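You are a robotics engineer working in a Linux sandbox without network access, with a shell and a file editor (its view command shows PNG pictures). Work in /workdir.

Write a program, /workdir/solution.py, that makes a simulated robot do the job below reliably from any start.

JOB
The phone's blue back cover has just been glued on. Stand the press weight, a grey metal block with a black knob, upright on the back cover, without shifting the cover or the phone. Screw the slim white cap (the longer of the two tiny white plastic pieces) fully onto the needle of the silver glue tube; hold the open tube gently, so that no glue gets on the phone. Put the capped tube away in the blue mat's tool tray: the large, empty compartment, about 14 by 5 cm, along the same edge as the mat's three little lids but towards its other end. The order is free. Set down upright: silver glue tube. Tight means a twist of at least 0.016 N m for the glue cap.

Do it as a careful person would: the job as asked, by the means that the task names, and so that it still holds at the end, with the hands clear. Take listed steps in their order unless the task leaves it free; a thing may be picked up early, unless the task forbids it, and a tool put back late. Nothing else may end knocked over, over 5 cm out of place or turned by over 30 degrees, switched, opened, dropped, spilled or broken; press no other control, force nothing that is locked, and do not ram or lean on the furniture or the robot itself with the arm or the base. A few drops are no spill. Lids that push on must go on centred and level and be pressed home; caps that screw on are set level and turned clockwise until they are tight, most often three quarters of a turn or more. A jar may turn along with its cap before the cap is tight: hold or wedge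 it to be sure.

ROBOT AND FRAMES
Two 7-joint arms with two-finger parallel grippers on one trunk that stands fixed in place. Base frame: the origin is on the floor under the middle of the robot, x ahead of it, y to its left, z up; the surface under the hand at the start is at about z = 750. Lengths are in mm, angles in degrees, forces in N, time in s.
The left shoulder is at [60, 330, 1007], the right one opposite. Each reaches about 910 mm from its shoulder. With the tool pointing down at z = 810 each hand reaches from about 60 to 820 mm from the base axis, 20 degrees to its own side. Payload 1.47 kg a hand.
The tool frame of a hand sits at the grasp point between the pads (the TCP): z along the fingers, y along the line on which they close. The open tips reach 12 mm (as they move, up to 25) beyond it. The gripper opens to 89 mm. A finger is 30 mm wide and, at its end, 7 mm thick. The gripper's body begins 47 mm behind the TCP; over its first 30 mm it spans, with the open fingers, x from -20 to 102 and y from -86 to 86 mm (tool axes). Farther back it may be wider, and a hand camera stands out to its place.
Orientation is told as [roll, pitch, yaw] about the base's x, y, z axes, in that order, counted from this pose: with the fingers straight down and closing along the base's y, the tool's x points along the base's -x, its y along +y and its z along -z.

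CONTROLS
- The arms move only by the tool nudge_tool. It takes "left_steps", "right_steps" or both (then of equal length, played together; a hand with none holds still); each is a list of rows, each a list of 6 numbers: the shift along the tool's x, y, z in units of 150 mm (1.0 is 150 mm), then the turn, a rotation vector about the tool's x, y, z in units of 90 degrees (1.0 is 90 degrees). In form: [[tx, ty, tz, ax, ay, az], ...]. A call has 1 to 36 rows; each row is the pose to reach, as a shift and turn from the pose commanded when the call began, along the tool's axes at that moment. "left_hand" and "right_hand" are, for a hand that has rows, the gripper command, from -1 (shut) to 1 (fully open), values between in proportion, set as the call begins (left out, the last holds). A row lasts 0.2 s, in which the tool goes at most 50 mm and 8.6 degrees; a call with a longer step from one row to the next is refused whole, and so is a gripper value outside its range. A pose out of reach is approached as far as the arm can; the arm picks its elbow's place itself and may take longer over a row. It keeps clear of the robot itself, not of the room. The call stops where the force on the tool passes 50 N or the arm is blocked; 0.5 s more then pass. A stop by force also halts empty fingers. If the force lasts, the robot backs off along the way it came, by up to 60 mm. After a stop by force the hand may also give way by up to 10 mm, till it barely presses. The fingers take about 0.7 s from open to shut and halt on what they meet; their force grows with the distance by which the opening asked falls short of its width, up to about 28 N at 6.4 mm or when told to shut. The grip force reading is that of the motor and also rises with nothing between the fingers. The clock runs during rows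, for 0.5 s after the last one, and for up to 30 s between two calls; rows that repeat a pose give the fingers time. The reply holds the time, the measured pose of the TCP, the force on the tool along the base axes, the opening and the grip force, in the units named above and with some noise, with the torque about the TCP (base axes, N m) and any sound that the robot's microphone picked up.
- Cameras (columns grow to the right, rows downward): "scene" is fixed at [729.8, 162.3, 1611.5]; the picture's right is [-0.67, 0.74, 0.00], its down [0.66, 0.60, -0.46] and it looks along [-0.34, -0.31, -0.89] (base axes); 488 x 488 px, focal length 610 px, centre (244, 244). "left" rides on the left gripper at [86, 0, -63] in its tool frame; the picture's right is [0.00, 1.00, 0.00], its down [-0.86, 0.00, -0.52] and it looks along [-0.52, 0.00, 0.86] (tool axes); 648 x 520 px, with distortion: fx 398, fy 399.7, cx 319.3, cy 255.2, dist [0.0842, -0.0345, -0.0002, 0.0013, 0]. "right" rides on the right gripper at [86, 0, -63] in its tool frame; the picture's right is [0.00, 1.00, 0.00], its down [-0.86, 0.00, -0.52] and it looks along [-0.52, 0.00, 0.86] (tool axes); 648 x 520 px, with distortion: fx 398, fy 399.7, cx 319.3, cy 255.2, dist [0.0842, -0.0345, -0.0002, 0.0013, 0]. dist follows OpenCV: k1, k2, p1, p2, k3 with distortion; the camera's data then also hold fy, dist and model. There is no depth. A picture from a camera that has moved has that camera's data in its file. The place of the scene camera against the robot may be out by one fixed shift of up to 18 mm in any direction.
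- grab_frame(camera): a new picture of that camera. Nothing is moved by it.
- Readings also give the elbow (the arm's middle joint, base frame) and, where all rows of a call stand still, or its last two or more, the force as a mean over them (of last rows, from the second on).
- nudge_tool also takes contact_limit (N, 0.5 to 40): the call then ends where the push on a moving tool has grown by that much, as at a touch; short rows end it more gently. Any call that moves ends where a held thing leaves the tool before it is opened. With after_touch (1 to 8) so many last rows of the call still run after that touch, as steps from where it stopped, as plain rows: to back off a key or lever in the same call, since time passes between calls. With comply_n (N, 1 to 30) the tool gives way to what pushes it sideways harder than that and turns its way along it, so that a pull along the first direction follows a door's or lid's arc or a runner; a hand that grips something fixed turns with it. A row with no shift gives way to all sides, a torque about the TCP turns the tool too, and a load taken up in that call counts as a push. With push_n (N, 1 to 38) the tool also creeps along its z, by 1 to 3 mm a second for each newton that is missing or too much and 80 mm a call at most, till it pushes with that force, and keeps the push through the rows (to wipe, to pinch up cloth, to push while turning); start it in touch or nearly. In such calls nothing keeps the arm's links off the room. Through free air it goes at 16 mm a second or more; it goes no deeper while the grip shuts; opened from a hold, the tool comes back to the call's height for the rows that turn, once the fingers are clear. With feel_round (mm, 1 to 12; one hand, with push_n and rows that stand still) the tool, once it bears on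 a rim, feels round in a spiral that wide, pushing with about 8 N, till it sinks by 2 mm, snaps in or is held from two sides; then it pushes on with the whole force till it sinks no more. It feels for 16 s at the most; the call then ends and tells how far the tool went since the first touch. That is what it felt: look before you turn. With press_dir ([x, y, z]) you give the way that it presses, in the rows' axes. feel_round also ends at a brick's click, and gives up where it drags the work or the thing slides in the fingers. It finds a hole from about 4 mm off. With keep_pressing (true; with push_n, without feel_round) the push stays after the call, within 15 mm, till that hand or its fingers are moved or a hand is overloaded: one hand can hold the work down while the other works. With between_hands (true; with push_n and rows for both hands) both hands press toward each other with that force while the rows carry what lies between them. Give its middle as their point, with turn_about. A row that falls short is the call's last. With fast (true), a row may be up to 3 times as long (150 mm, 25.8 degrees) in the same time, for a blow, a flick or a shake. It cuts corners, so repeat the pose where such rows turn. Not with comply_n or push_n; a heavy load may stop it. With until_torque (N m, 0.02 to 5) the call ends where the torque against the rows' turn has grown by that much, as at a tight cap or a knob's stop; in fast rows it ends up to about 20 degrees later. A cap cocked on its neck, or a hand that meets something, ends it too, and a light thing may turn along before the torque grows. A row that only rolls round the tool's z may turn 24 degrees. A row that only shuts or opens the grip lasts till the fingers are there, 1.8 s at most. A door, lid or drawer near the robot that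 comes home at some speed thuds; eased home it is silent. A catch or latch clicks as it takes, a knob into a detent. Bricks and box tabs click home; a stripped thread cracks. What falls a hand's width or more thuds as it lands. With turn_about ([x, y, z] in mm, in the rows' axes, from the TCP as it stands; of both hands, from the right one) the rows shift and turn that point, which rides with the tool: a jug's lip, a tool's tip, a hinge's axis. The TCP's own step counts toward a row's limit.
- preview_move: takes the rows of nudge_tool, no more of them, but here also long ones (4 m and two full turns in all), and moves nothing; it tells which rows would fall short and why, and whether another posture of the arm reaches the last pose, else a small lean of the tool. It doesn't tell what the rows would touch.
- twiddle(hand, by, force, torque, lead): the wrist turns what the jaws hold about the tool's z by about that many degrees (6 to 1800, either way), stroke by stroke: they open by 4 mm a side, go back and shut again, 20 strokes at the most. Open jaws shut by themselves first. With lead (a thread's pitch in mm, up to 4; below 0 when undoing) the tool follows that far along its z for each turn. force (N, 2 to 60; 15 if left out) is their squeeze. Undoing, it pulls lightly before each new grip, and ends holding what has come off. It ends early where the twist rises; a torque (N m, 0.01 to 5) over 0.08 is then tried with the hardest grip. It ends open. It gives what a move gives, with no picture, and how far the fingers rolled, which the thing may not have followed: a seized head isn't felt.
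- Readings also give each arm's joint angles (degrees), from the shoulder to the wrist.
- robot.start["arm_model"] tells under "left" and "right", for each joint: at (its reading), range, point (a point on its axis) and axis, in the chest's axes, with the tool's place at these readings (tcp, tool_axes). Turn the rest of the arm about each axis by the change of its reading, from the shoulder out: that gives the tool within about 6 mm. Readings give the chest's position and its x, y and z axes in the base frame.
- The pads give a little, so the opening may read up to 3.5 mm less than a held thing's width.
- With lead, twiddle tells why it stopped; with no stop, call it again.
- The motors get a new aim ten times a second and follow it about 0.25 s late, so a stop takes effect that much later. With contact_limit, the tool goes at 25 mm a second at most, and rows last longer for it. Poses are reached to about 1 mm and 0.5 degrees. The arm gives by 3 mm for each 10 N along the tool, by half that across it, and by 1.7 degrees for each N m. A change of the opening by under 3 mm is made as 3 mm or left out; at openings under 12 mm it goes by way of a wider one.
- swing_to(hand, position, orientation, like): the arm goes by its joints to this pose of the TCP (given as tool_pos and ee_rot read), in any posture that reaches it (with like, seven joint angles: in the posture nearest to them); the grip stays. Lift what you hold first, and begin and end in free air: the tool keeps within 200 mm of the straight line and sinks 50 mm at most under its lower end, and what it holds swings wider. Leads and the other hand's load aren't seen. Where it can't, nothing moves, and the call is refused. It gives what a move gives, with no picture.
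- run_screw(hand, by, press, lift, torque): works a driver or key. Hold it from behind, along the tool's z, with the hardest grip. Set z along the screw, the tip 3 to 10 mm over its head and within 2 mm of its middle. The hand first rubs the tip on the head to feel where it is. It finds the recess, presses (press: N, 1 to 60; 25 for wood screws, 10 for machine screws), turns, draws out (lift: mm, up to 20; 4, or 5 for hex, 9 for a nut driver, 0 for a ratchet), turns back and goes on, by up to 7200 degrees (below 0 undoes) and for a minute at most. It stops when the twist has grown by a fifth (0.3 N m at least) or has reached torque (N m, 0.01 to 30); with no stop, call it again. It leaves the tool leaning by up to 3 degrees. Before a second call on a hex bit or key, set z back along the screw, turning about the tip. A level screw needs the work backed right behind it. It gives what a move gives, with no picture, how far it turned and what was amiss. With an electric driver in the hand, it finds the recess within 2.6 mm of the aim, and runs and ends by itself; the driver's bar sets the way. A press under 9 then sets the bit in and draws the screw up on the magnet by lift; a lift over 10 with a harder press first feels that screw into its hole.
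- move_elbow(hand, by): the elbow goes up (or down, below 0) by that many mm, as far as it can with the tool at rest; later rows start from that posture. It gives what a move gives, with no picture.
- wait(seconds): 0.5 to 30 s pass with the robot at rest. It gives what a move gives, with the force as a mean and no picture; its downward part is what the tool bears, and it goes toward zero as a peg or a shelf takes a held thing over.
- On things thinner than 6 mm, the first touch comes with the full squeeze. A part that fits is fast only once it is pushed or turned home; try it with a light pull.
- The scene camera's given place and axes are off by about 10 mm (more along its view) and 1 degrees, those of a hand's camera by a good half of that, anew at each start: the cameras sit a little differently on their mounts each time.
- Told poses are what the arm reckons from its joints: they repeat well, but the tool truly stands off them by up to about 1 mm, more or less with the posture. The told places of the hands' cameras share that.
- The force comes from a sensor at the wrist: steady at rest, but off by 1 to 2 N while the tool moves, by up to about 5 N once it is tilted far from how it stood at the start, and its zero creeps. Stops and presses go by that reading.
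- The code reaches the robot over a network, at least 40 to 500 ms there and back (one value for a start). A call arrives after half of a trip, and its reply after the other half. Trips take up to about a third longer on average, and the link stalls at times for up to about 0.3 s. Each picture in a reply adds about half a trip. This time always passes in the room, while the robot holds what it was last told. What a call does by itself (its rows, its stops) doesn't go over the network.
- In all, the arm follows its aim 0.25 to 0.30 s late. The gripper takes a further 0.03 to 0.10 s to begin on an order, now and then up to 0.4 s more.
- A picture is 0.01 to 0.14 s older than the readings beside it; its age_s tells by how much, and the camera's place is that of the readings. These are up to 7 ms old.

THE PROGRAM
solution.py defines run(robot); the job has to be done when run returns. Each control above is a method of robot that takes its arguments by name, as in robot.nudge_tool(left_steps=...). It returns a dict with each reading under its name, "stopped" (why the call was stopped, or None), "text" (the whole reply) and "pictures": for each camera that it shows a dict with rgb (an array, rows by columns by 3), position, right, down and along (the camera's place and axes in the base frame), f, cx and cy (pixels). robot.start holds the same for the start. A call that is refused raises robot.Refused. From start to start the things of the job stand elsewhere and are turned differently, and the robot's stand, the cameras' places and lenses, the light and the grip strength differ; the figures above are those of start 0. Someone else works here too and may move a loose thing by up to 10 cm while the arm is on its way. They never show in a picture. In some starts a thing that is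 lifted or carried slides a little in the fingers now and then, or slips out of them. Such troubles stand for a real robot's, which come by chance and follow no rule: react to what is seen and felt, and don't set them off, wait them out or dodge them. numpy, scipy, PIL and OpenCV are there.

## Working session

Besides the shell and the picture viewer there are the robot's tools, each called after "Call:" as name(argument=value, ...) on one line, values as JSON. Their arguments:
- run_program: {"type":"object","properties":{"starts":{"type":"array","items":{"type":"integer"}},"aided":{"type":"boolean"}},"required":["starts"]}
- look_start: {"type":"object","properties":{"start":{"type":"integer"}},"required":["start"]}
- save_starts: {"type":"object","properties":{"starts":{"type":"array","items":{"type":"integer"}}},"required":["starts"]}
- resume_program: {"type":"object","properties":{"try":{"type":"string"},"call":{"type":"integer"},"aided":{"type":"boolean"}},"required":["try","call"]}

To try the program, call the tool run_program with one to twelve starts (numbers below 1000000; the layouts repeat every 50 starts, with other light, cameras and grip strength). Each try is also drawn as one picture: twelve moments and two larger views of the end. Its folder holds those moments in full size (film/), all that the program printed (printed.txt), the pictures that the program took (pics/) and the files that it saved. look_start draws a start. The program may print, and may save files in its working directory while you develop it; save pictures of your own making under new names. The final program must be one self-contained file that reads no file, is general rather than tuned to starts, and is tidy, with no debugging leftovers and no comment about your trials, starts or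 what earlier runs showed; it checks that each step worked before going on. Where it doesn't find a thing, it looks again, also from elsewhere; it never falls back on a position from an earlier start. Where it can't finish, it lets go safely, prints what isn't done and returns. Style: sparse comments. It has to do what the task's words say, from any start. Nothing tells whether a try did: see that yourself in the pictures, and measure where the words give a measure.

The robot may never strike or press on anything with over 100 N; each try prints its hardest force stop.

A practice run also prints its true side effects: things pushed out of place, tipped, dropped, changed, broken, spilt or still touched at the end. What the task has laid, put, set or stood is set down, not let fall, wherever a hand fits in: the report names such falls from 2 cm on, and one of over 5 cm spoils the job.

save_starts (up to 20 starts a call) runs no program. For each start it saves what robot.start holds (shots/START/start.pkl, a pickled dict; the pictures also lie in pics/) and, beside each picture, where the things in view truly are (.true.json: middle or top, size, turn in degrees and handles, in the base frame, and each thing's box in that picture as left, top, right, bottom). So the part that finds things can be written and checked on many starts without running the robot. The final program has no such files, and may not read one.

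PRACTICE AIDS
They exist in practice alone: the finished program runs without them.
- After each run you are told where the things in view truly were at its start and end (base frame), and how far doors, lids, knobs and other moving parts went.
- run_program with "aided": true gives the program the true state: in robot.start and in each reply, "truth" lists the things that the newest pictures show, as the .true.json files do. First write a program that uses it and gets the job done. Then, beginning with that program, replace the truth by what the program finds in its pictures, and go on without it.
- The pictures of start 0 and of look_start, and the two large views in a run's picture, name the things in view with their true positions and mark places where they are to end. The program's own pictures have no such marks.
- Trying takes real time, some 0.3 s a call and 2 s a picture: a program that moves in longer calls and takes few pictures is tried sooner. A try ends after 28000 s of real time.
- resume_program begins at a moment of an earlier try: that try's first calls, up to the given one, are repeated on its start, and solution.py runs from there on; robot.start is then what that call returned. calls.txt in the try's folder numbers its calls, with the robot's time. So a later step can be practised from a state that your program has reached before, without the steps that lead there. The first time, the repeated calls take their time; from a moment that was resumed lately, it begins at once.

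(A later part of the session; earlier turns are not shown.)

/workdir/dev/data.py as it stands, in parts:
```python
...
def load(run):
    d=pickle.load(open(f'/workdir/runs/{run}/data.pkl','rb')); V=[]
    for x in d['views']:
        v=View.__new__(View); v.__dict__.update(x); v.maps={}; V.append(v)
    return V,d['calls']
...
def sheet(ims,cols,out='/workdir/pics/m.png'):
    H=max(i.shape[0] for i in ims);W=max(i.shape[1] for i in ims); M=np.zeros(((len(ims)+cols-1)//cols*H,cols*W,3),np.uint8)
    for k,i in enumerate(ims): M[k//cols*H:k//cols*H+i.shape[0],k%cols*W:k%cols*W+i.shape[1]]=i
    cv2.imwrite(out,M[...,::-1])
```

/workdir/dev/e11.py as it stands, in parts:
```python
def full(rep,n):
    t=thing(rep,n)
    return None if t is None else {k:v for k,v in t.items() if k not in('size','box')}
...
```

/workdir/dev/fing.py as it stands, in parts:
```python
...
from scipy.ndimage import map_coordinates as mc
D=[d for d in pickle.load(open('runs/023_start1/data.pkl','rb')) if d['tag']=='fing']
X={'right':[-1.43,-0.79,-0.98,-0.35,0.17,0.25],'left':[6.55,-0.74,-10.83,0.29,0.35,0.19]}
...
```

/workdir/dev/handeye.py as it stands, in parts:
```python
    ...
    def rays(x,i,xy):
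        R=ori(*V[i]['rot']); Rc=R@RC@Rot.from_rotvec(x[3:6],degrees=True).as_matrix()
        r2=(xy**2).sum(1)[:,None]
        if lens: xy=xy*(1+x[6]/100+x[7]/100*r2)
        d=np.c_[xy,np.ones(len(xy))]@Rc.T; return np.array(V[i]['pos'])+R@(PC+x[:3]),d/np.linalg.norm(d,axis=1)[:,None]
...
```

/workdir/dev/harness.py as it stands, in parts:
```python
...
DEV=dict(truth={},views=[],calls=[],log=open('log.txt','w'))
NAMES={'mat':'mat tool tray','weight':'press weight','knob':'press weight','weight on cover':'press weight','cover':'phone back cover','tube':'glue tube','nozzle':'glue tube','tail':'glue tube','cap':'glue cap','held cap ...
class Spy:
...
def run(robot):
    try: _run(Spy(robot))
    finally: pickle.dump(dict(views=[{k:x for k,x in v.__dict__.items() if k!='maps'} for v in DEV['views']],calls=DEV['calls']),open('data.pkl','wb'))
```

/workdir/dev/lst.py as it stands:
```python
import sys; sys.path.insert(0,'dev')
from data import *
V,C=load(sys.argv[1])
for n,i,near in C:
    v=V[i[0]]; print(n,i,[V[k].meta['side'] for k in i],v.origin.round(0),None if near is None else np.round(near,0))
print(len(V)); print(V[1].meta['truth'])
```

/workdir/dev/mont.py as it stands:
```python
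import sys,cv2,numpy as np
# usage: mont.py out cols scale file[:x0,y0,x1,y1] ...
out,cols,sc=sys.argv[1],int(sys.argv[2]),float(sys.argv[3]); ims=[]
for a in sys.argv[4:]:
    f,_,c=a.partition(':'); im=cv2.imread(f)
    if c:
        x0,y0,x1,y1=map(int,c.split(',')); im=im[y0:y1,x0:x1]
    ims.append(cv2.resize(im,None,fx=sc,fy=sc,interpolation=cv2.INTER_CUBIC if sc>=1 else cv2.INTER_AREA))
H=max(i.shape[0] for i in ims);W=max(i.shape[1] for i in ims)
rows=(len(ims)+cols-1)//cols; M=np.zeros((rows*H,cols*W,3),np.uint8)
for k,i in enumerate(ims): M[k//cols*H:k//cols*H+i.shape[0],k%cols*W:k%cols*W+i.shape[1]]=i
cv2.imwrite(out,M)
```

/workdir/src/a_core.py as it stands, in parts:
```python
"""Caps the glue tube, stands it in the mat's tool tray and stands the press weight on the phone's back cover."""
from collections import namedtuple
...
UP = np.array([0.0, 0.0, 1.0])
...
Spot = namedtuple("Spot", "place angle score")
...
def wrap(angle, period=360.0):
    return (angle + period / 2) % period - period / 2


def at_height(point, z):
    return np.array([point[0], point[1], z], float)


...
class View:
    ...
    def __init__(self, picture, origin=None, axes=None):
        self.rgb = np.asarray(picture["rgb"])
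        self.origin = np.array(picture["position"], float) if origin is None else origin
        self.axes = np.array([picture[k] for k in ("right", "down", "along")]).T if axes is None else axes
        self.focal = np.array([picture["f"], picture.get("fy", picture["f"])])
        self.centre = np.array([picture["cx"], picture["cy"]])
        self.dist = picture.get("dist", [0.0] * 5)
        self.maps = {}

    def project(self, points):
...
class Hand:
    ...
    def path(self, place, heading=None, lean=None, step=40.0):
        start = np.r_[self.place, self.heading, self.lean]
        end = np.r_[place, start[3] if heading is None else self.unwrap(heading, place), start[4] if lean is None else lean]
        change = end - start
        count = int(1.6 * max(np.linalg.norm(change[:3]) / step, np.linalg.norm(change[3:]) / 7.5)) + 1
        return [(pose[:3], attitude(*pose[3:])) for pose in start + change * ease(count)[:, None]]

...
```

```bash
cd /workdir; cat > dev/sh.py <<'E'
import sys; sys.path.insert(0,'dev')
from data import *
V,C=load(sys.argv[1]); sc=float(sys.argv[3])
ims=[]
for k in sys.argv[4:]:
    im=cv2.resize(V[int(k)].rgb,None,fx=sc,fy=sc,interpolation=cv2.INTER_AREA); cv2.putText(im,k,(3,15),0,0.6,(255,0,0),2); ims.append(im)
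sheet(ims,int(sys.argv[2]))
E
rm -f pics/m.png; python3 dev/sh.py 032_start33 4 0.62 0 1 2 3 4 7 14 15 16 17 19 20 26 36 37 38; python3 dev/lst.py 032_start35 | tail -22 | cut -c1-120
```

```text
nozzle [5] ['right'] [569.  51. 823.] [557. -25. 766.]
up nozzle [8] ['right'] [ 510. -259.  936.] [ 510. -126.  753.]
cap [9] ['left'] [528. 190. 928.] [533. 189. 757.]
cap [10] ['left'] [529. 182. 892.] [533. 189. 757.]
cap [11] ['left'] [529. 182. 869.] [533. 189. 757.]
up nozzle [13, 14] ['left', 'right'] [ 398. -122.  871.] [ 510. -127.  753.]
up held cap [13, 14] ['left', 'right'] [ 398. -122.  871.] [ 509. -128.  870.]
up capped [18] ['right'] [ 510. -259.  936.] [ 510. -127.  753.]
cover [19] ['right'] [ 534.   74. 1039.] [534.  75. 762.]
weight [20] ['right'] [ 889. -233.  995.] [ 885. -232.  776.]
weight [21] ['right'] [ 890. -230.  944.] [ 885. -232.  776.]
knob [22] ['right'] [ 890. -233.  909.] [ 885. -232.  776.]
cover [24] ['right'] [ 533.   74. 1039.] [534.  75. 762.]
weight [25] ['right'] [ 889. -232.  995.] [ 885. -232.  776.]
weight [26] ['right'] [ 798. -112.  944.] [ 793. -113.  776.]
knob [27] ['right'] [ 799. -113.  908.] [ 793. -113.  776.]
weight on cover [29] ['right'] [539.  79. 990.] [534.  75. 762.]
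up capped [30, 31] ['right', 'right'] [534. -47. 982.] [ 510. -128.  753.]
up capped [32] ['right'] [ 430. -105.  935.] [ 510. -128.  753.]
up capped [38] ['right'] [684.  -6. 979.] [672. -87. 753.]
40
{'phone back cover': {'name': 'phone back cover', 'centre': [534.0, 75.0, 762.0], 'size': [155.0, 72.0, 2.0], 'yaw': -90
```

View /workdir/pics/m.png

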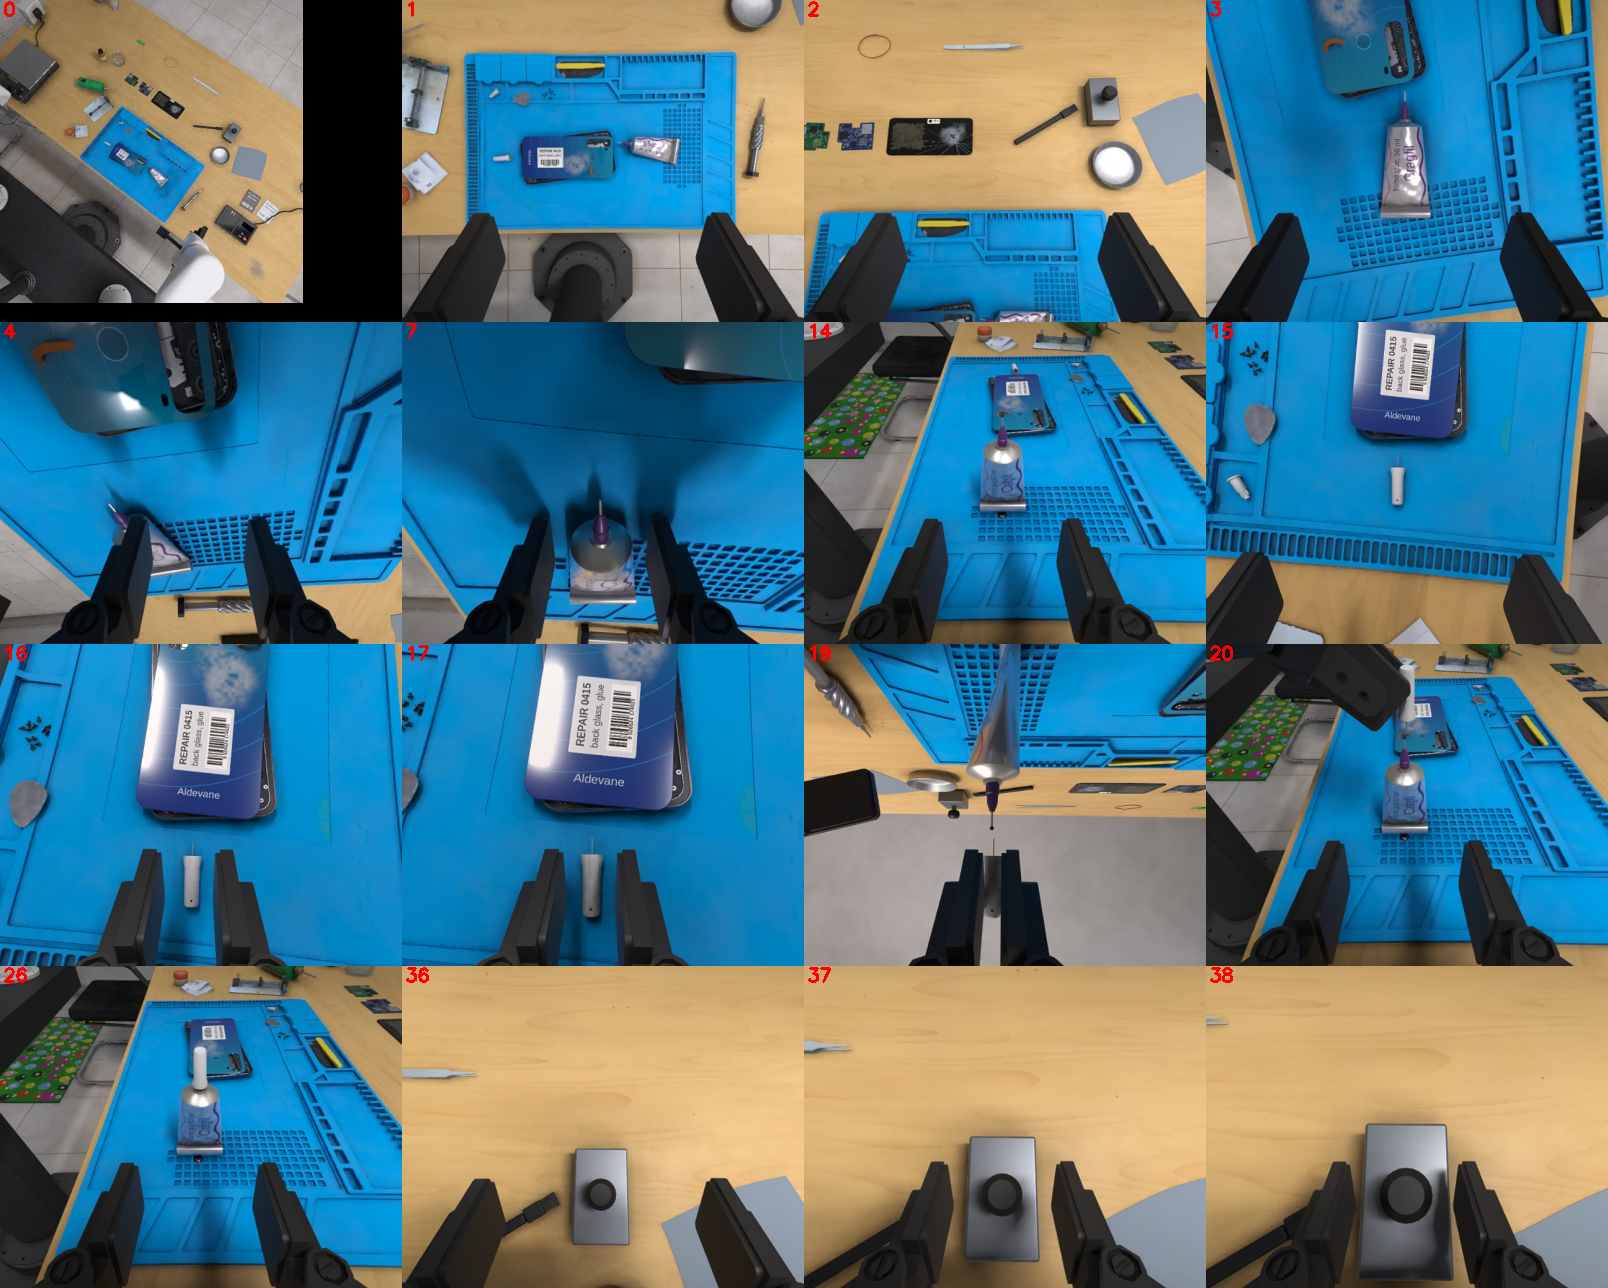

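```bash
cd /workdir; rm -f pics/m.png; python3 dev/mont.py pics/m.png 8 0.42 $(for s in $(seq 0 39); do echo shots/$s/pics/000_scene.png; done)
```

```text
(no output)
```

View /workdir/pics/m.png

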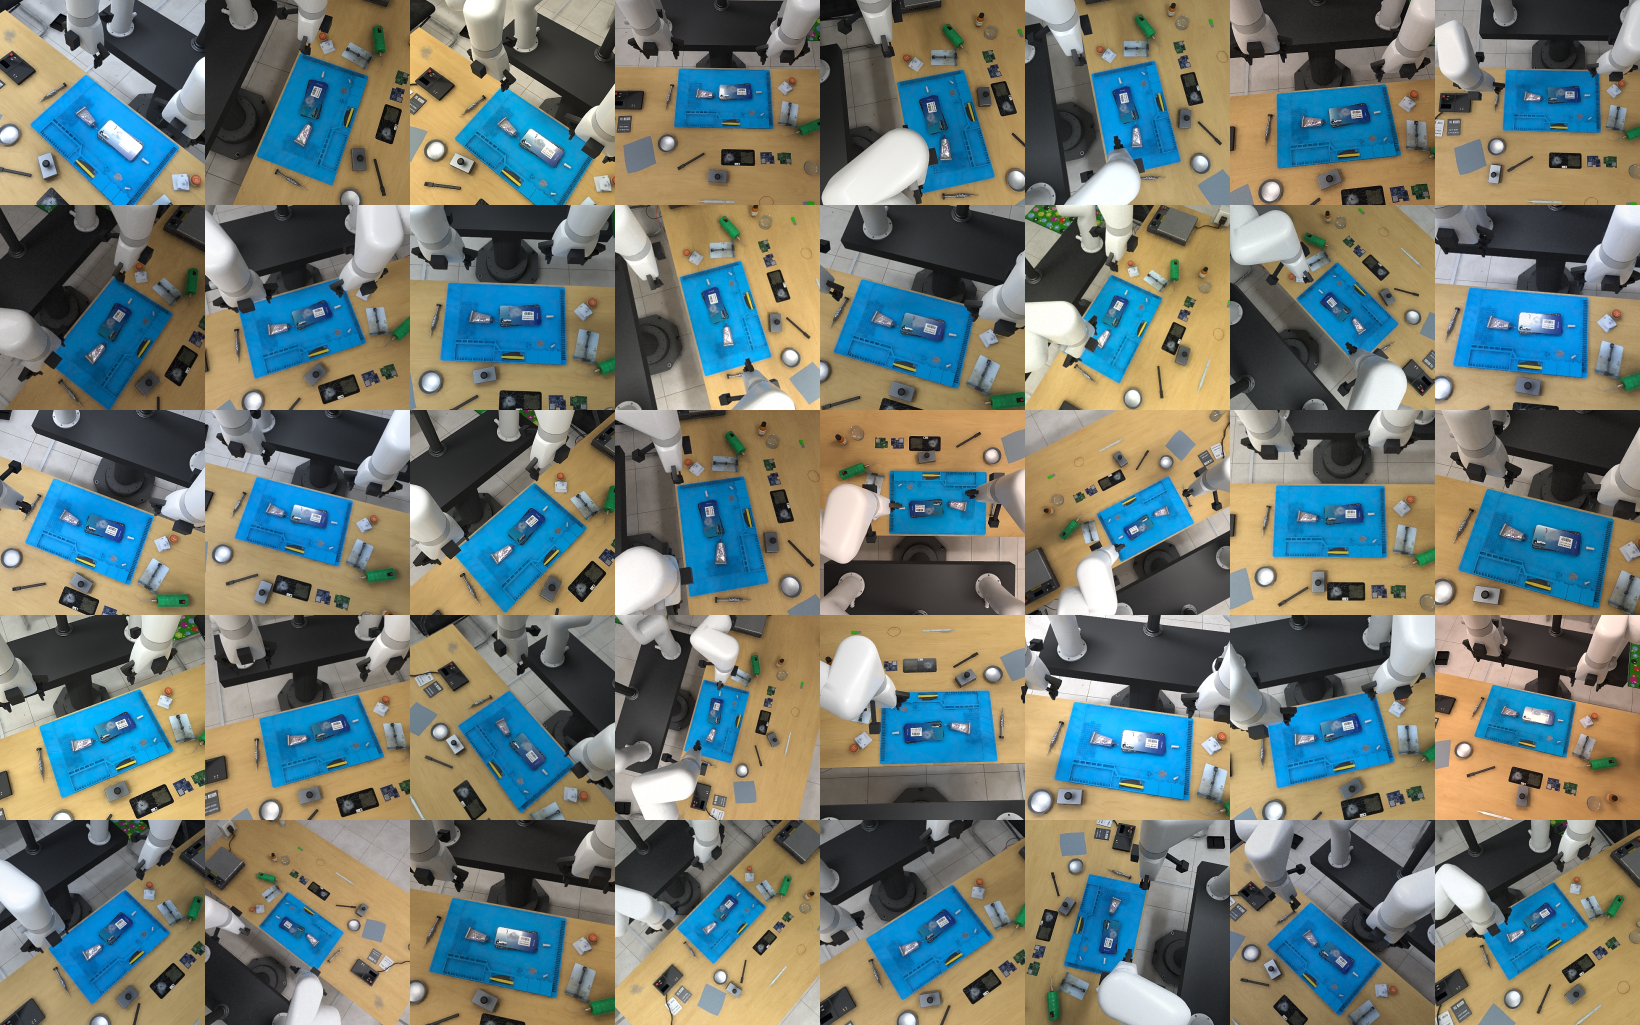

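```bash
cd /workdir; cat > src/b_vision.py <<'E'


def rod(*rings):
    """A convex solid along x, from rings of station, half width and, if it differs, half thickness."""
    turn = np.radians(np.arange(0, 360, 15))
    return np.concatenate([np.c_[np.full(turn.size, r[0]), r[1] * np.cos(turn), r[-1] * np.sin(turn)] for r in rings])


def block(length, width, bottom, top):
    return np.array([[x * length / 2, y * width / 2, z] for x in (-1, 1) for y in (-1, 1) for z in (bottom, top)])


def erect(solids, foot=-53.0):
    return [solid[:, [1, 2, 0]] - foot * UP for solid in solids]


BODY = [rod((-42, 19.8, 3), (25, 13.4)), rod((-52, 21, 3), (-47, 21, 5.5), (-41, 21, 3))]
SHOULDER = [rod((25, 13.4), (30, 4.5))]
NOZZLE = [rod((31, 3.6), (38, 3.4), (45, 1.3))]
CAP = [rod((-13, 3.2), (-12, 3.9), (8, 4.1)), rod((5, 4.0), (10, 4.9), (13, 4.9))]
PIN = [rod((13, 0.2), (21, 0.2))]
FITTED_CAP = [solid * [-1, 1, 1] + [46, 0, 0] for solid in CAP]
KNOB = erect([rod((40, 12.2), (48, 12.2), (52, 9))], 0)

# A cue is a colour feature, the solids that stand out in it, and the width of the rim they are compared with.
Model = namedtuple("Model", "cues cell period least")
MODELS = {
    "mat": Model([("blue", [block(450, 300, 0, 0)], 30)], 8.0, 180, 0.5),
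    "cover": Model([("not blue", [block(158, 76, -3, 0)], 12)], 4.0, 180, 0.6),
    "weight": Model([("grey", [block(80, 48, 0, 24)] + KNOB, 8), ("dark", KNOB, 7)], 2.5, 180, 0.55),
    "cap": Model([("pale", CAP + PIN, 4)], 1.2, 360, 0.75),
    "spare tip": Model([("pale", [rod((-8.5, 4.5), (8.5, 3))], 6)], 1.2, 360, 0.0),
    "nozzle": Model([("purple", NOZZLE, 3.5)], 0.8, 360, 0.5),
    "lying open": Model([("pale", BODY + SHOULDER, 7), ("purple", NOZZLE, 5)], 2.0, 360, 0.55),
    "lying capped": Model([("pale", BODY + SHOULDER, 7), ("pale", FITTED_CAP, 4)], 2.0, 360, 0.55),
    "standing open": Model([("pale", erect(BODY + SHOULDER), 6), ("light", erect(SHOULDER), 4),
                            ("purple", erect(NOZZLE), 4)], 1.5, 180, 0.5),
    "standing capped": Model([("pale", erect(BODY + SHOULDER), 6), ("light", erect(SHOULDER), 4),
                              ("light", erect(FITTED_CAP), 4)], 1.5, 180, 0.5),
}


def feature(view, name):
    red, green, blue = np.moveaxis(view.rgb.astype(np.float32), -1, 0)
    low, high = view.rgb.min(2).astype(np.float32), view.rgb.max(2).astype(np.float32)
    tint = np.maximum(np.minimum(green, blue) - red, 0)
    return {"pale": lambda: low / (high + 60),
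            "grey": lambda: np.maximum((low + 10) / (high + 10), 0.45),
            "light": lambda: low / 255,
            "dark": lambda: -np.log(high + 20) / 2,
            "purple": lambda: np.clip(2 * (np.minimum(red, blue) - green) / (high + 20), 0, 0.5),
            "blue": lambda: np.minimum(tint / (high + 20), 0.5),
            "not blue": lambda: -tint / 200}[name]()


def flatten(view, name, centre, frame, half, cell):
    """A feature of the picture, laid onto the plane through `centre` that the frame's x and y span."""
    if name not in view.features:
        view.features[name] = feature(view, name)
    blur = 0.4 * cell * view.focal[0] / np.linalg.norm(centre - view.origin)
    steps = np.arange(-half, half + 1) * cell
    pixels = view.project(centre + steps[None, :, None] * frame[:, 0] + steps[:, None, None] * frame[:, 1])
    return cv2.remap(cv2.GaussianBlur(view.features[name], (0, 0), blur), pixels.astype(np.float32), None,
                     cv2.INTER_LINEAR, borderMode=cv2.BORDER_REPLICATE)


def compare(view, cue, place, frame, angles, span, cell):
    """How well one cue fits, for each angle and each shift of up to `span` cells."""
    name, solids, rim = cue
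    level = np.mean([np.concatenate(solids)[:, 2].min(), np.concatenate(solids)[:, 2].max()])
    eye = frame.T @ (view.origin - place)
    outlines = []
    for angle in angles:
        turned = [solid @ Rotation.from_euler("z", angle, degrees=True).as_matrix().T - eye for solid in solids]
        outlines.append([(eye + rays * (level - eye[2]) / rays[:, 2:])[:, :2] / cell for rays in turned])
    half = int(max(abs(points).max() for outline in outlines for points in outline) + rim / cell) + 2
    seen = flatten(view, name, place + level * frame[:, 2], frame, half + span, cell)
    scores = []
    for outline in outlines:
        drawn = np.zeros((2 * half + 1,) * 2, np.uint8)
        for points in outline:
            cv2.fillConvexPoly(drawn, cv2.convexHull(np.round((points + half) * 16).astype(np.int32)), 255, cv2.LINE_AA, 4)
        mask = (cv2.distanceTransform((drawn < 128).astype(np.uint8), cv2.DIST_L2, 3) <= rim / cell).astype(np.float32)
        shape = (drawn - np.float32(drawn[mask > 0].mean())) * mask
        product, total, power = (cv2.matchTemplate(a, b, cv2.TM_CCORR) for a, b in ((seen, shape), (seen, mask), (seen**2, mask)))
        spread = np.maximum(power - total**2 / mask.sum(), 0) + mask.sum() * 0.04**2
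        scores.append(product / np.sqrt(spread * (shape**2).sum()))
    return np.array(scores)


def best_fits(view, model, place, frame, angles, reach, cell, count=1):
    span = int(np.ceil(reach / cell))
    scores = np.mean([compare(view, cue, place, frame, angles, span, cell) for cue in model.cues], 0)
    for _ in range(count):
        turn, row, column = np.unravel_index(scores.argmax(), scores.shape)
        yield Spot(place + frame[:, :2] @ [column - span, row - span] * cell, angles[turn], float(scores.max()))
        scores[:, max(row - 8, 0):row + 9, max(column - 8, 0):column + 9] = -1


def fit(view, name, near, reach, angle=None, frame=np.eye(3)):
    """The best pose of a model within reach of a place, on the plane through it, coarse to fine."""
    model = MODELS[name]
    angles = np.arange(0.0, model.period, 10) if angle is None else angle + np.arange(-10.0, 11, 10)
    spots = best_fits(view, model, near, frame, angles, reach, model.cell, 4 if reach > 20 * model.cell else 1)
    for cell, turns in ((model.cell / 2, np.arange(-9, 10, 3)), (model.cell / 5, np.arange(-3, 4))):
        spots = [max((next(best_fits(view, model, s.place, frame, s.angle + turns, 6 * cell, cell)) for s in spots),
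                     key=lambda s: s.score)]
    return spots[0]
E
sed -i 's/self.maps = {}/self.features = {}/' src/a_core.py; sed -i "s/k!='maps'/k!='features'/" dev/harness.py; sed -i 's/v.maps={}/v.features={}/' dev/data.py
cat > dev/ev.py <<'E'
import sys,time; sys.path.insert(0,'dev')
from data import *
exec(open('/workdir/src/b_vision.py').read())
RUNS=sys.argv[2:] or ['023_start1','024_start0','025_start13','025_start35','030_start13','032_start33','032_start35','032_start31','032_start7']
want=sys.argv[1].split(',')
rng=np.random.default_rng(0)
def tr(v,n):
    t=v.meta['truth'][n]; return np.array(t.get('centre',t.get('top'))),t['yaw'],t.get('tilt')
def rep(tag,s,c,a,per,extra=''):
    print(tag,'d',(s.place-c)[:2].round(1),'da %.0f'%wrap(s.angle-a,per),'sc %.2f'%s.score,extra)
for r in RUNS:
    V,C=load(r)
    for n,i,near in C:
        if n not in want: continue
        v=V[i[0]]; tag='%s %s %d z%.0f'%(r,n,i[0],v.origin[2]); t0=time.time()
        wide=near is None
        foot=v.origin+v.axes[:,2]*(753-v.origin[2])/v.axes[2,2]
        if n=='mat':
            c=tr(v,'phone back cover')[0]+[26,-56,0] if 'phone back cover' in v.meta['truth'] else foot
            s=fit(v,'mat',at_height(foot,753),400 if v.meta['side']=='scene' else 120); rep(tag,s,c,-90,180,'%.1fs'%(time.time()-t0))
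        if n=='cover':
            c,a,_=tr(v,'phone back cover'); s=fit(v,'cover',at_height(foot,763),200 if wide else 40); rep(tag,s,c,a,180,'%.1fs'%(time.time()-t0))
        if n in('weight','knob','weight on cover'):
            c,a,_=tr(v,'press weight'); s=fit(v,'weight',at_height(foot,c[2]-26),330 if wide else 110); rep(tag,s,c,a,180,'%.1fs'%(time.time()-t0))
        if n=='cap':
            c,a,_=tr(v,'glue cap'); s=fit(v,'cap',at_height(foot,757.3),230 if wide else 60); o=fit(v,'cap',s.place,3,s.angle+180); d=fit(v,'spare tip',s.place,6); rep(tag,s,c,a+90,360,'flip %.2f tip %.2f %.1fs'%(o.score,d.score,time.time()-t0))
        if n in('tube','nozzle'):
            c,a,t=tr(v,'glue tube'); R=230 if wide else 110; s=fit(v,'lying open',at_height(foot,766.3),R)
            o=[fit(v,k,at_height(foot,z),R).score for k,z in(('lying capped',766.3),('standing open',753),('standing capped',753))]
            rep(tag,s,c,a-90,360,'tilt %d others %s %.1fs'%(t,np.round(o,2),time.time()-t0))
        if n in('up nozzle','up capped'):
          for k in i:
            v=V[k]
            if v.meta['side']=='left': continue
            c,a,t=tr(v,'glue tube'); R=25; name='standing open' if n=='up nozzle' else 'standing capped'
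            o=[fit(v,k,at_height(c+rng.normal(0,4,3),z),R) for k,z in(('lying open',766.3),('lying capped',766.3),('standing open',753),('standing capped',753))]
            rep('%s %s %d z%.0f'%(r,n,k,v.origin[2]),o[2 if n=='up nozzle' else 3],c,a,180,'tilt %d all %s %.1fs'%(t,np.round([x.score for x in o],2),time.time()-t0))
E
python3 dev/ev.py mat,cover,cap
```

```text
Traceback (most recent call last):
  File "/workdir/dev/ev.py", line 12, in <module>
    V,C=load(r)
        ~~~~^^^
  File "/workdir/dev/data.py", line 5, in load
    for x in d['views']:
             ~^^^^^^^^^
TypeError: list indices must be integers or slices, not str
```

```bash
cd /workdir; for r in runs/*/data.pkl; do python3 - $r <<'E'
import sys,pickle
d=pickle.load(open(sys.argv[1],'rb')); print(sys.argv[1], type(d).__name__, len(d['views']) if isinstance(d,dict) else len(d), sorted(set(c[0] for c in d['calls'])) if isinstance(d,dict) else '')
E
done
```

```text
runs/023_start1/data.pkl list 25 
runs/024_start0/data.pkl dict 41 ['cap', 'cover', 'knob', 'mat', 'nozzle', 'tail', 'tube', 'up capped', 'up held cap', 'up nozzle', 'weight', 'weight on cover']
runs/025_start13/data.pkl dict 42 ['cap', 'cover', 'knob', 'mat', 'nozzle', 'tail', 'tube', 'up capped', 'up held cap', 'up nozzle', 'weight', 'weight on cover']
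runs/025_start28/data.pkl dict 1 ['mat']
runs/025_start31/data.pkl dict 1 ['mat']
runs/025_start33/data.pkl dict 0 []
runs/025_start35/data.pkl dict 42 ['cap', 'cover', 'knob', 'mat', 'nozzle', 'tail', 'tube', 'up capped', 'up held cap', 'up nozzle', 'weight', 'weight on cover']
runs/025_start7/data.pkl dict 1 ['mat']
runs/030_start13/data.pkl dict 39 ['cap', 'cover', 'knob', 'mat', 'nozzle', 'tail', 'tube', 'up capped', 'up held cap', 'up nozzle', 'weight', 'weight on cover']
runs/032_start31/data.pkl dict 37 ['cap', 'cover', 'mat', 'nozzle', 'tube', 'up capped', 'up held cap', 'up nozzle', 'weight']
runs/032_start33/data.pkl dict 44 ['cap', 'cover', 'knob', 'mat', 'nozzle', 'tube', 'up capped', 'up held cap', 'up nozzle', 'weight']
runs/032_start35/data.pkl dict 40 ['cap', 'cover', 'knob', 'mat', 'nozzle', 'tube', 'up capped', 'up held cap', 'up nozzle', 'weight', 'weight on cover']
runs/032_start7/data.pkl dict 33 ['cap', 'cover', 'knob', 'mat', 'nozzle', 'tube', 'up capped', 'up held cap', 'up nozzle', 'weight', 'weight on cover']
```

```bash
cd /workdir; sed -i "s/'023_start1',//" dev/ev.py; python3 dev/ev.py mat,cover,cap
```

```text
024_start0 mat 0 z1612 d [-10.2 -13.1] da 0 sc 0.74 0.2s
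024_start0 mat 1 z1179 d [-1.7 -4.8] da 0 sc 0.81 0.1s
024_start0 cover 1 z1179 d [-1.3 -1.6] da 6 sc 0.81 0.1s
024_start0 cap 1 z1179 d [-2.8 -2.2] da 0 sc 0.93 flip 0.89 tip 0.78 0.4s
024_start0 cap 9 z919 d [-1.8  0.2] da 0 sc 0.95 flip 0.89 tip 0.78 0.2s
024_start0 cap 10 z904 d [-1.2  0.4] da -1 sc 0.95 flip 0.88 tip 0.81 0.2s
024_start0 cap 11 z880 d [-0.8  0.6] da -1 sc 0.94 flip 0.87 tip 0.80 0.2s
024_start0 cover 23 z1028 d [-1.6 -0. ] da 6 sc 0.80 0.1s
025_start13 mat 0 z1678 d [-15.9   7.7] da 0 sc 0.83 0.2s
025_start13 mat 1 z1187 d [-1.3 -2. ] da 0 sc 0.81 0.1s
025_start13 cover 1 z1187 d [-1.7  0.8] da 6 sc 0.80 0.1s
025_start13 cap 1 z1187 d [-2.   0.4] da 0 sc 0.93 flip 0.89 tip 0.77 0.4s
025_start13 cap 9 z930 d [-3.3 -0.4] da -1 sc 0.95 flip 0.90 tip 0.77 0.2s
025_start13 cap 10 z915 d [-3.1  1. ] da -1 sc 0.95 flip 0.89 tip 0.78 0.2s
025_start13 cap 11 z891 d [-3.2  1.1] da -1 sc 0.94 flip 0.87 tip 0.81 0.2s
025_start13 cover 23 z1036 d [-1.2  2. ] da 6 sc 0.79 0.1s
025_start35 mat 0 z1753 d [  9.4 -12.5] da -1 sc 0.85 0.2s
025_start35 mat 1 z1179 d [-1.4  4.7] da 0 sc 0.81 0.1s
025_start35 cover 1 z1179 d [-1.4  1.9] da 6 sc 0.81 0.1s
025_start35 cap 1 z1179 d [-1.6  1.9] da 0 sc 0.92 flip 0.89 tip 0.77 0.4s
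025_start35 cap 11 z907 d [-0.7  0. ] da 0 sc 0.96 flip 0.90 tip 0.78 0.2s
025_start35 cap 12 z893 d [-0.9 -0.1] da 0 sc 0.96 flip 0.89 tip 0.79 0.2s
025_start35 cap 13 z869 d [-0.4 -0.1] da 0 sc 0.94 flip 0.87 tip 0.81 0.2s
025_start35 cover 23 z1029 d [-1.5  2.5] da 6 sc 0.81 0.1s
030_start13 mat 0 z1678 d [-15.9   7.7] da 0 sc 0.83 0.2s
030_start13 mat 1 z1187 d [-1.9 -1.7] da 0 sc 0.81 0.1s
030_start13 cover 1 z1187 d [-2.3  0.7] da 6 sc 0.80 0.1s
030_start13 cap 1 z1187 d [-2.7 -0. ] da 0 sc 0.93 flip 0.89 tip 0.77 0.4s
030_start13 cap 9 z944 d [-0.8  0.5] da 0 sc 0.96 flip 0.90 tip 0.78 0.2s
030_start13 cap 10 z909 d [-0.4  0.4] da 0 sc 0.96 flip 0.88 tip 0.80 0.2s
030_start13 cap 11 z886 d [-0.4  0.6] da 0 sc 0.94 flip 0.87 tip 0.81 0.2s
030_start13 cover 25 z1046 d [-1.9  1.5] da 6 sc 0.82 0.1s
032_start33 mat 0 z1743 d [-24.7  -9. ] da 1 sc 0.79 0.2s
032_start33 mat 1 z1185 d [-0.2 -2.6] da 0 sc 0.80 0.1s
032_start33 cover 1 z1185 d [-0.2  0.6] da 6 sc 0.81 0.1s
032_start33 cap 1 z1185 d [-0.4 -0.2] da 0 sc 0.92 flip 0.89 tip 0.77 0.4s
032_start33 cap 15 z935 d [-0.1  0.2] da 0 sc 0.96 flip 0.90 tip 0.78 0.2s
032_start33 cap 16 z901 d [-0.2  0.1] da 0 sc 0.96 flip 0.89 tip 0.80 0.2s
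032_start33 cap 17 z877 d [-0.1 -0. ] da 0 sc 0.94 flip 0.87 tip 0.82 0.2s
032_start33 cover 27 z1046 d [-0.5  1.3] da 6 sc 0.81 0.1s
032_start33 cover 29 z1044 d [0.1 1. ] da 6 sc 0.82 0.1s
032_start33 cover 31 z1045 d [-0.1  1.1] da 6 sc 0.83 0.1s
032_start33 cover 33 z1045 d [-0.5  0.7] da 6 sc 0.83 0.1s
032_start33 cover 35 z1045 d [-0.3  1.5] da 6 sc 0.81 0.1s
032_start33 cover 40 z1045 d [-0.2  1.3] da 6 sc 0.81 0.1s
032_start35 mat 0 z1753 d [  9.4 -12.5] da -1 sc 0.85 0.2s
032_start35 mat 1 z1180 d [-0.8  4.4] da 0 sc 0.81 0.1s
032_start35 cover 1 z1180 d [-1.2  1.6] da 6 sc 0.81 0.1s
032_start35 cap 1 z1180 d [-2.   1.6] da 0 sc 0.93 flip 0.89 tip 0.76 0.4s
032_start35 cap 9 z928 d [-0.7  0. ] da 0 sc 0.96 flip 0.89 tip 0.78 0.2s
032_start35 cap 10 z892 d [-0.2 -0.3] da 0 sc 0.96 flip 0.89 tip 0.79 0.2s
032_start35 cap 11 z869 d [-0.4 -0. ] da 0 sc 0.94 flip 0.86 tip 0.81 0.2s
032_start35 cover 19 z1039 d [-1.7  1.3] da 6 sc 0.81 0.1s
032_start35 cover 24 z1039 d [-1.1  1.5] da 6 sc 0.81 0.1s
032_start31 mat 0 z1675 d [ 15.5 -10.8] da 0 sc 0.76 0.2s
032_start31 mat 1 z1183 d [0.6 2.4] da 0 sc 0.80 0.1s
032_start31 cover 1 z1183 d [0.2 0.4] da 6 sc 0.80 0.1s
032_start31 cap 1 z1183 d [ 0.  -0.2] da 0 sc 0.92 flip 0.89 tip 0.76 0.3s
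032_start31 cap 11 z945 d [-0.6  0.7] da 0 sc 0.95 flip 0.90 tip 0.77 0.2s
032_start31 cap 12 z909 d [-0.8  0.8] da 0 sc 0.95 flip 0.89 tip 0.80 0.2s
032_start31 cap 13 z885 d [-0.9  0.8] da 0 sc 0.94 flip 0.87 tip 0.82 0.2s
032_start31 cover 23 z1041 d [-0.4  0.7] da 6 sc 0.78 0.1s
032_start31 cover 25 z1042 d [-0.3  0.4] da 6 sc 0.78 0.1s
032_start31 cover 27 z1042 d [0.5 0.1] da 6 sc 0.78 0.1s
032_start31 cover 29 z1042 d [-0.1  0.6] da 6 sc 0.78 0.1s
032_start31 cover 31 z1041 d [-0.3  1. ] da 6 sc 0.78 0.1s
032_start31 cover 33 z1041 d [-0.9  0.7] da 6 sc 0.79 0.1s
032_start31 cover 35 z1040 d [-0.8  0.6] da 6 sc 0.79 0.1s
032_start7 mat 0 z1765 d [10.2 25.5] da 0 sc 0.84 0.2s
032_start7 mat 1 z1181 d [-0.7 -2.1] da 0 sc 0.82 0.1s
032_start7 cover 1 z1181 d [-0.3 -0.5] da 6 sc 0.79 0.1s
032_start7 cap 1 z1181 d [-0.9 -0.9] da -1 sc 0.92 flip 0.89 tip 0.77 0.4s
032_start7 cap 9 z953 d [-1.7 -0.9] da 0 sc 0.95 flip 0.90 tip 0.76 0.2s
032_start7 cap 10 z917 d [-1.3 -0.7] da -1 sc 0.95 flip 0.89 tip 0.79 0.2s
032_start7 cap 11 z893 d [-1.  -0.6] da -1 sc 0.93 flip 0.86 tip 0.81 0.2s
032_start7 cover 19 z1039 d [-0.6  1.7] da 6 sc 0.79 0.1s
```

```bash
cd /workdir; python3 dev/ev.py 'weight,knob,weight on cover' | cut -c5-; python3 dev/ev.py 'tube,nozzle,up nozzle,up capped' 024_start0 030_start13 032_start33 032_start35 032_start31 032_start7| cut -c5-
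```

```text
start0 weight 0 z1612 d [-16.6 -11.9] da 0 sc 0.75 0.3s
start0 weight 24 z989 d [-1.9  0.6] da 0 sc 0.83 0.2s
start0 weight 25 z939 d [-1.  1.] da -1 sc 0.70 0.2s
start0 knob 26 z903 d [-1.2  1.3] da 1 sc 0.56 0.2s
start0 weight on cover 29 z987 d [-1.3  0.6] da 1 sc 0.79 0.2s
start13 weight 0 z1678 d [-11.   10.3] da -2 sc 0.85 0.3s
start13 weight 24 z996 d [-1.1  0.5] da 0 sc 0.75 0.2s
start13 weight 25 z945 d [-0.6  0.4] da -1 sc 0.67 0.2s
start13 knob 26 z911 d [-0.6  0.4] da 0 sc 0.58 0.2s
start13 weight on cover 29 z995 d [-1.4  0.8] da 3 sc 0.75 0.2s
start35 weight 0 z1753 d [  8.1 -18.1] da 0 sc 0.86 0.3s
start35 weight 24 z996 d [-0.9  1.4] da 0 sc 0.89 0.2s
start35 weight 25 z943 d [-1.1  0.5] da 0 sc 0.86 0.2s
start35 knob 26 z909 d [-1.  1.] da 0 sc 0.72 0.2s
start35 weight on cover 29 z994 d [ 0.5 -0.9] da 0 sc 0.88 0.2s
start13 weight 2 z1174 d [-3.2  1.9] da -2 sc 0.78 0.3s
start13 weight 26 z996 d [-0.9  0.6] da 0 sc 0.79 0.2s
start13 weight 27 z945 d [-0.8  0.5] da -2 sc 0.74 0.2s
start13 knob 28 z911 d [-2.2 -0.6] da 1 sc 0.63 0.2s
start13 weight on cover 30 z991 d [-2.1  0.8] da 3 sc 0.76 0.2s
start33 weight 2 z1174 d [0.4 0.4] da 1 sc 0.73 0.3s
start33 weight 36 z1000 d [-0.1  0.3] da 1 sc 0.88 0.2s
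start33 weight 37 z950 d [-0.6 -0.2] da 0 sc 0.85 0.2s
start33 knob 38 z915 d [-0.6  0.3] da 1 sc 0.73 0.2s
start33 weight 41 z1000 d [-0.4  0.1] da 1 sc 0.88 0.2s
start33 weight 42 z950 d [-0.6  0.1] da 0 sc 0.85 0.2s
start33 knob 43 z915 d [-0.3  0.9] da 1 sc 0.75 0.2s
start35 weight 2 z1167 d [-2.3  3.4] da -1 sc 0.69 0.3s
start35 weight 20 z995 d [-1.1  1.1] da 0 sc 0.89 0.2s
start35 weight 21 z944 d [-0.7  0.9] da 1 sc 0.87 0.2s
start35 knob 22 z909 d [-0.9  0.7] da 0 sc 0.72 0.2s
start35 weight 25 z995 d [ 74.4 -23.6] da -57 sc 0.39 0.2s
start35 weight 26 z944 d [-1.3  0.8] da 0 sc 0.80 0.2s
start35 knob 27 z908 d [-0.8  0.4] da 0 sc 0.61 0.2s
start35 weight on cover 29 z990 d [-1.3  0.6] da 0 sc 0.87 0.2s
start31 weight 2 z1168 d [-0.6 -0.5] da 1 sc 0.82 0.3s
start7 weight 2 z1168 d [-1.4  0.1] da 0 sc 0.71 0.3s
start7 weight 20 z992 d [-1.  -0.2] da 0 sc 0.86 0.2s
start7 weight 21 z943 d [-0.1 -0.4] da 0 sc 0.87 0.2s
start7 knob 22 z907 d [-0.2 -0.2] da 0 sc 0.61 0.2s
start7 weight on cover 24 z991 d [0.8 1.5] da -1 sc 0.86 0.2s
```

```bash
cd /workdir; (ulimit -v 4000000; python3 -u dev/ev.py 'tube,nozzle' 024_start0 032_start33 2>&1 | tail -30)
```

```text
024_start0 tube 1 z1179 d [-0.9 -0.6] da 0 sc 0.71 tilt 90 others [0.65 0.47 0.49] 1.6s
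024_start0 tube 2 z950 d [-0.7 -0.2] da 1 sc 0.80 tilt 90 others [0.56 0.4  0.45] 1.1s
024_start0 nozzle 3 z846 d [-0.2 -1.7] da 0 sc 0.73 tilt 90 others [0.44 0.31 0.35] 22.5s
024_start0 nozzle 4 z806 d [-0.1 -3. ] da 1 sc 0.66 tilt 90 others [0.45 0.09 0.36] 2.5s
032_start33 tube 1 z1185 d [-0.2  0. ] da 0 sc 0.76 tilt 90 others [0.65 0.47 0.5 ] 1.6s
032_start33 tube 3 z968 d [0.6 0.4] da 0 sc 0.82 tilt 90 others [0.58 0.46 0.51] 1.1s
032_start33 nozzle 4 z868 d [ 3.4 -1.3] da 6 sc 0.61 tilt 90 others [0.52 0.22 0.3 ] 34.8s
032_start33 tube 5 z969 d [ 1.3 -0.4] da 2 sc 0.80 tilt 90 others [0.59 0.35 0.4 ] 1.2s
Traceback (most recent call last):
  File "/workdir/dev/ev.py", line 29, in <module>
    o=[fit(v,k,at_height(foot,z),R).score for k,z in(('lying capped',766.3),('standing open',753),('standing capped',753))]
       ~~~^^^^^^^^^^^^^^^^^^^^^^^^^
  File "<string>", line 106, in fit
  File "<string>", line 106, in <genexpr>
  File "<string>", line 93, in best_fits
  File "<string>", line 77, in compare
  File "<string>", line 62, in flatten
  File "<string>", line 75, in project
numpy._core._exceptions._ArrayMemoryError: Unable to allocate 279. MiB for an array with shape (6049, 6049) and data type float64
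```

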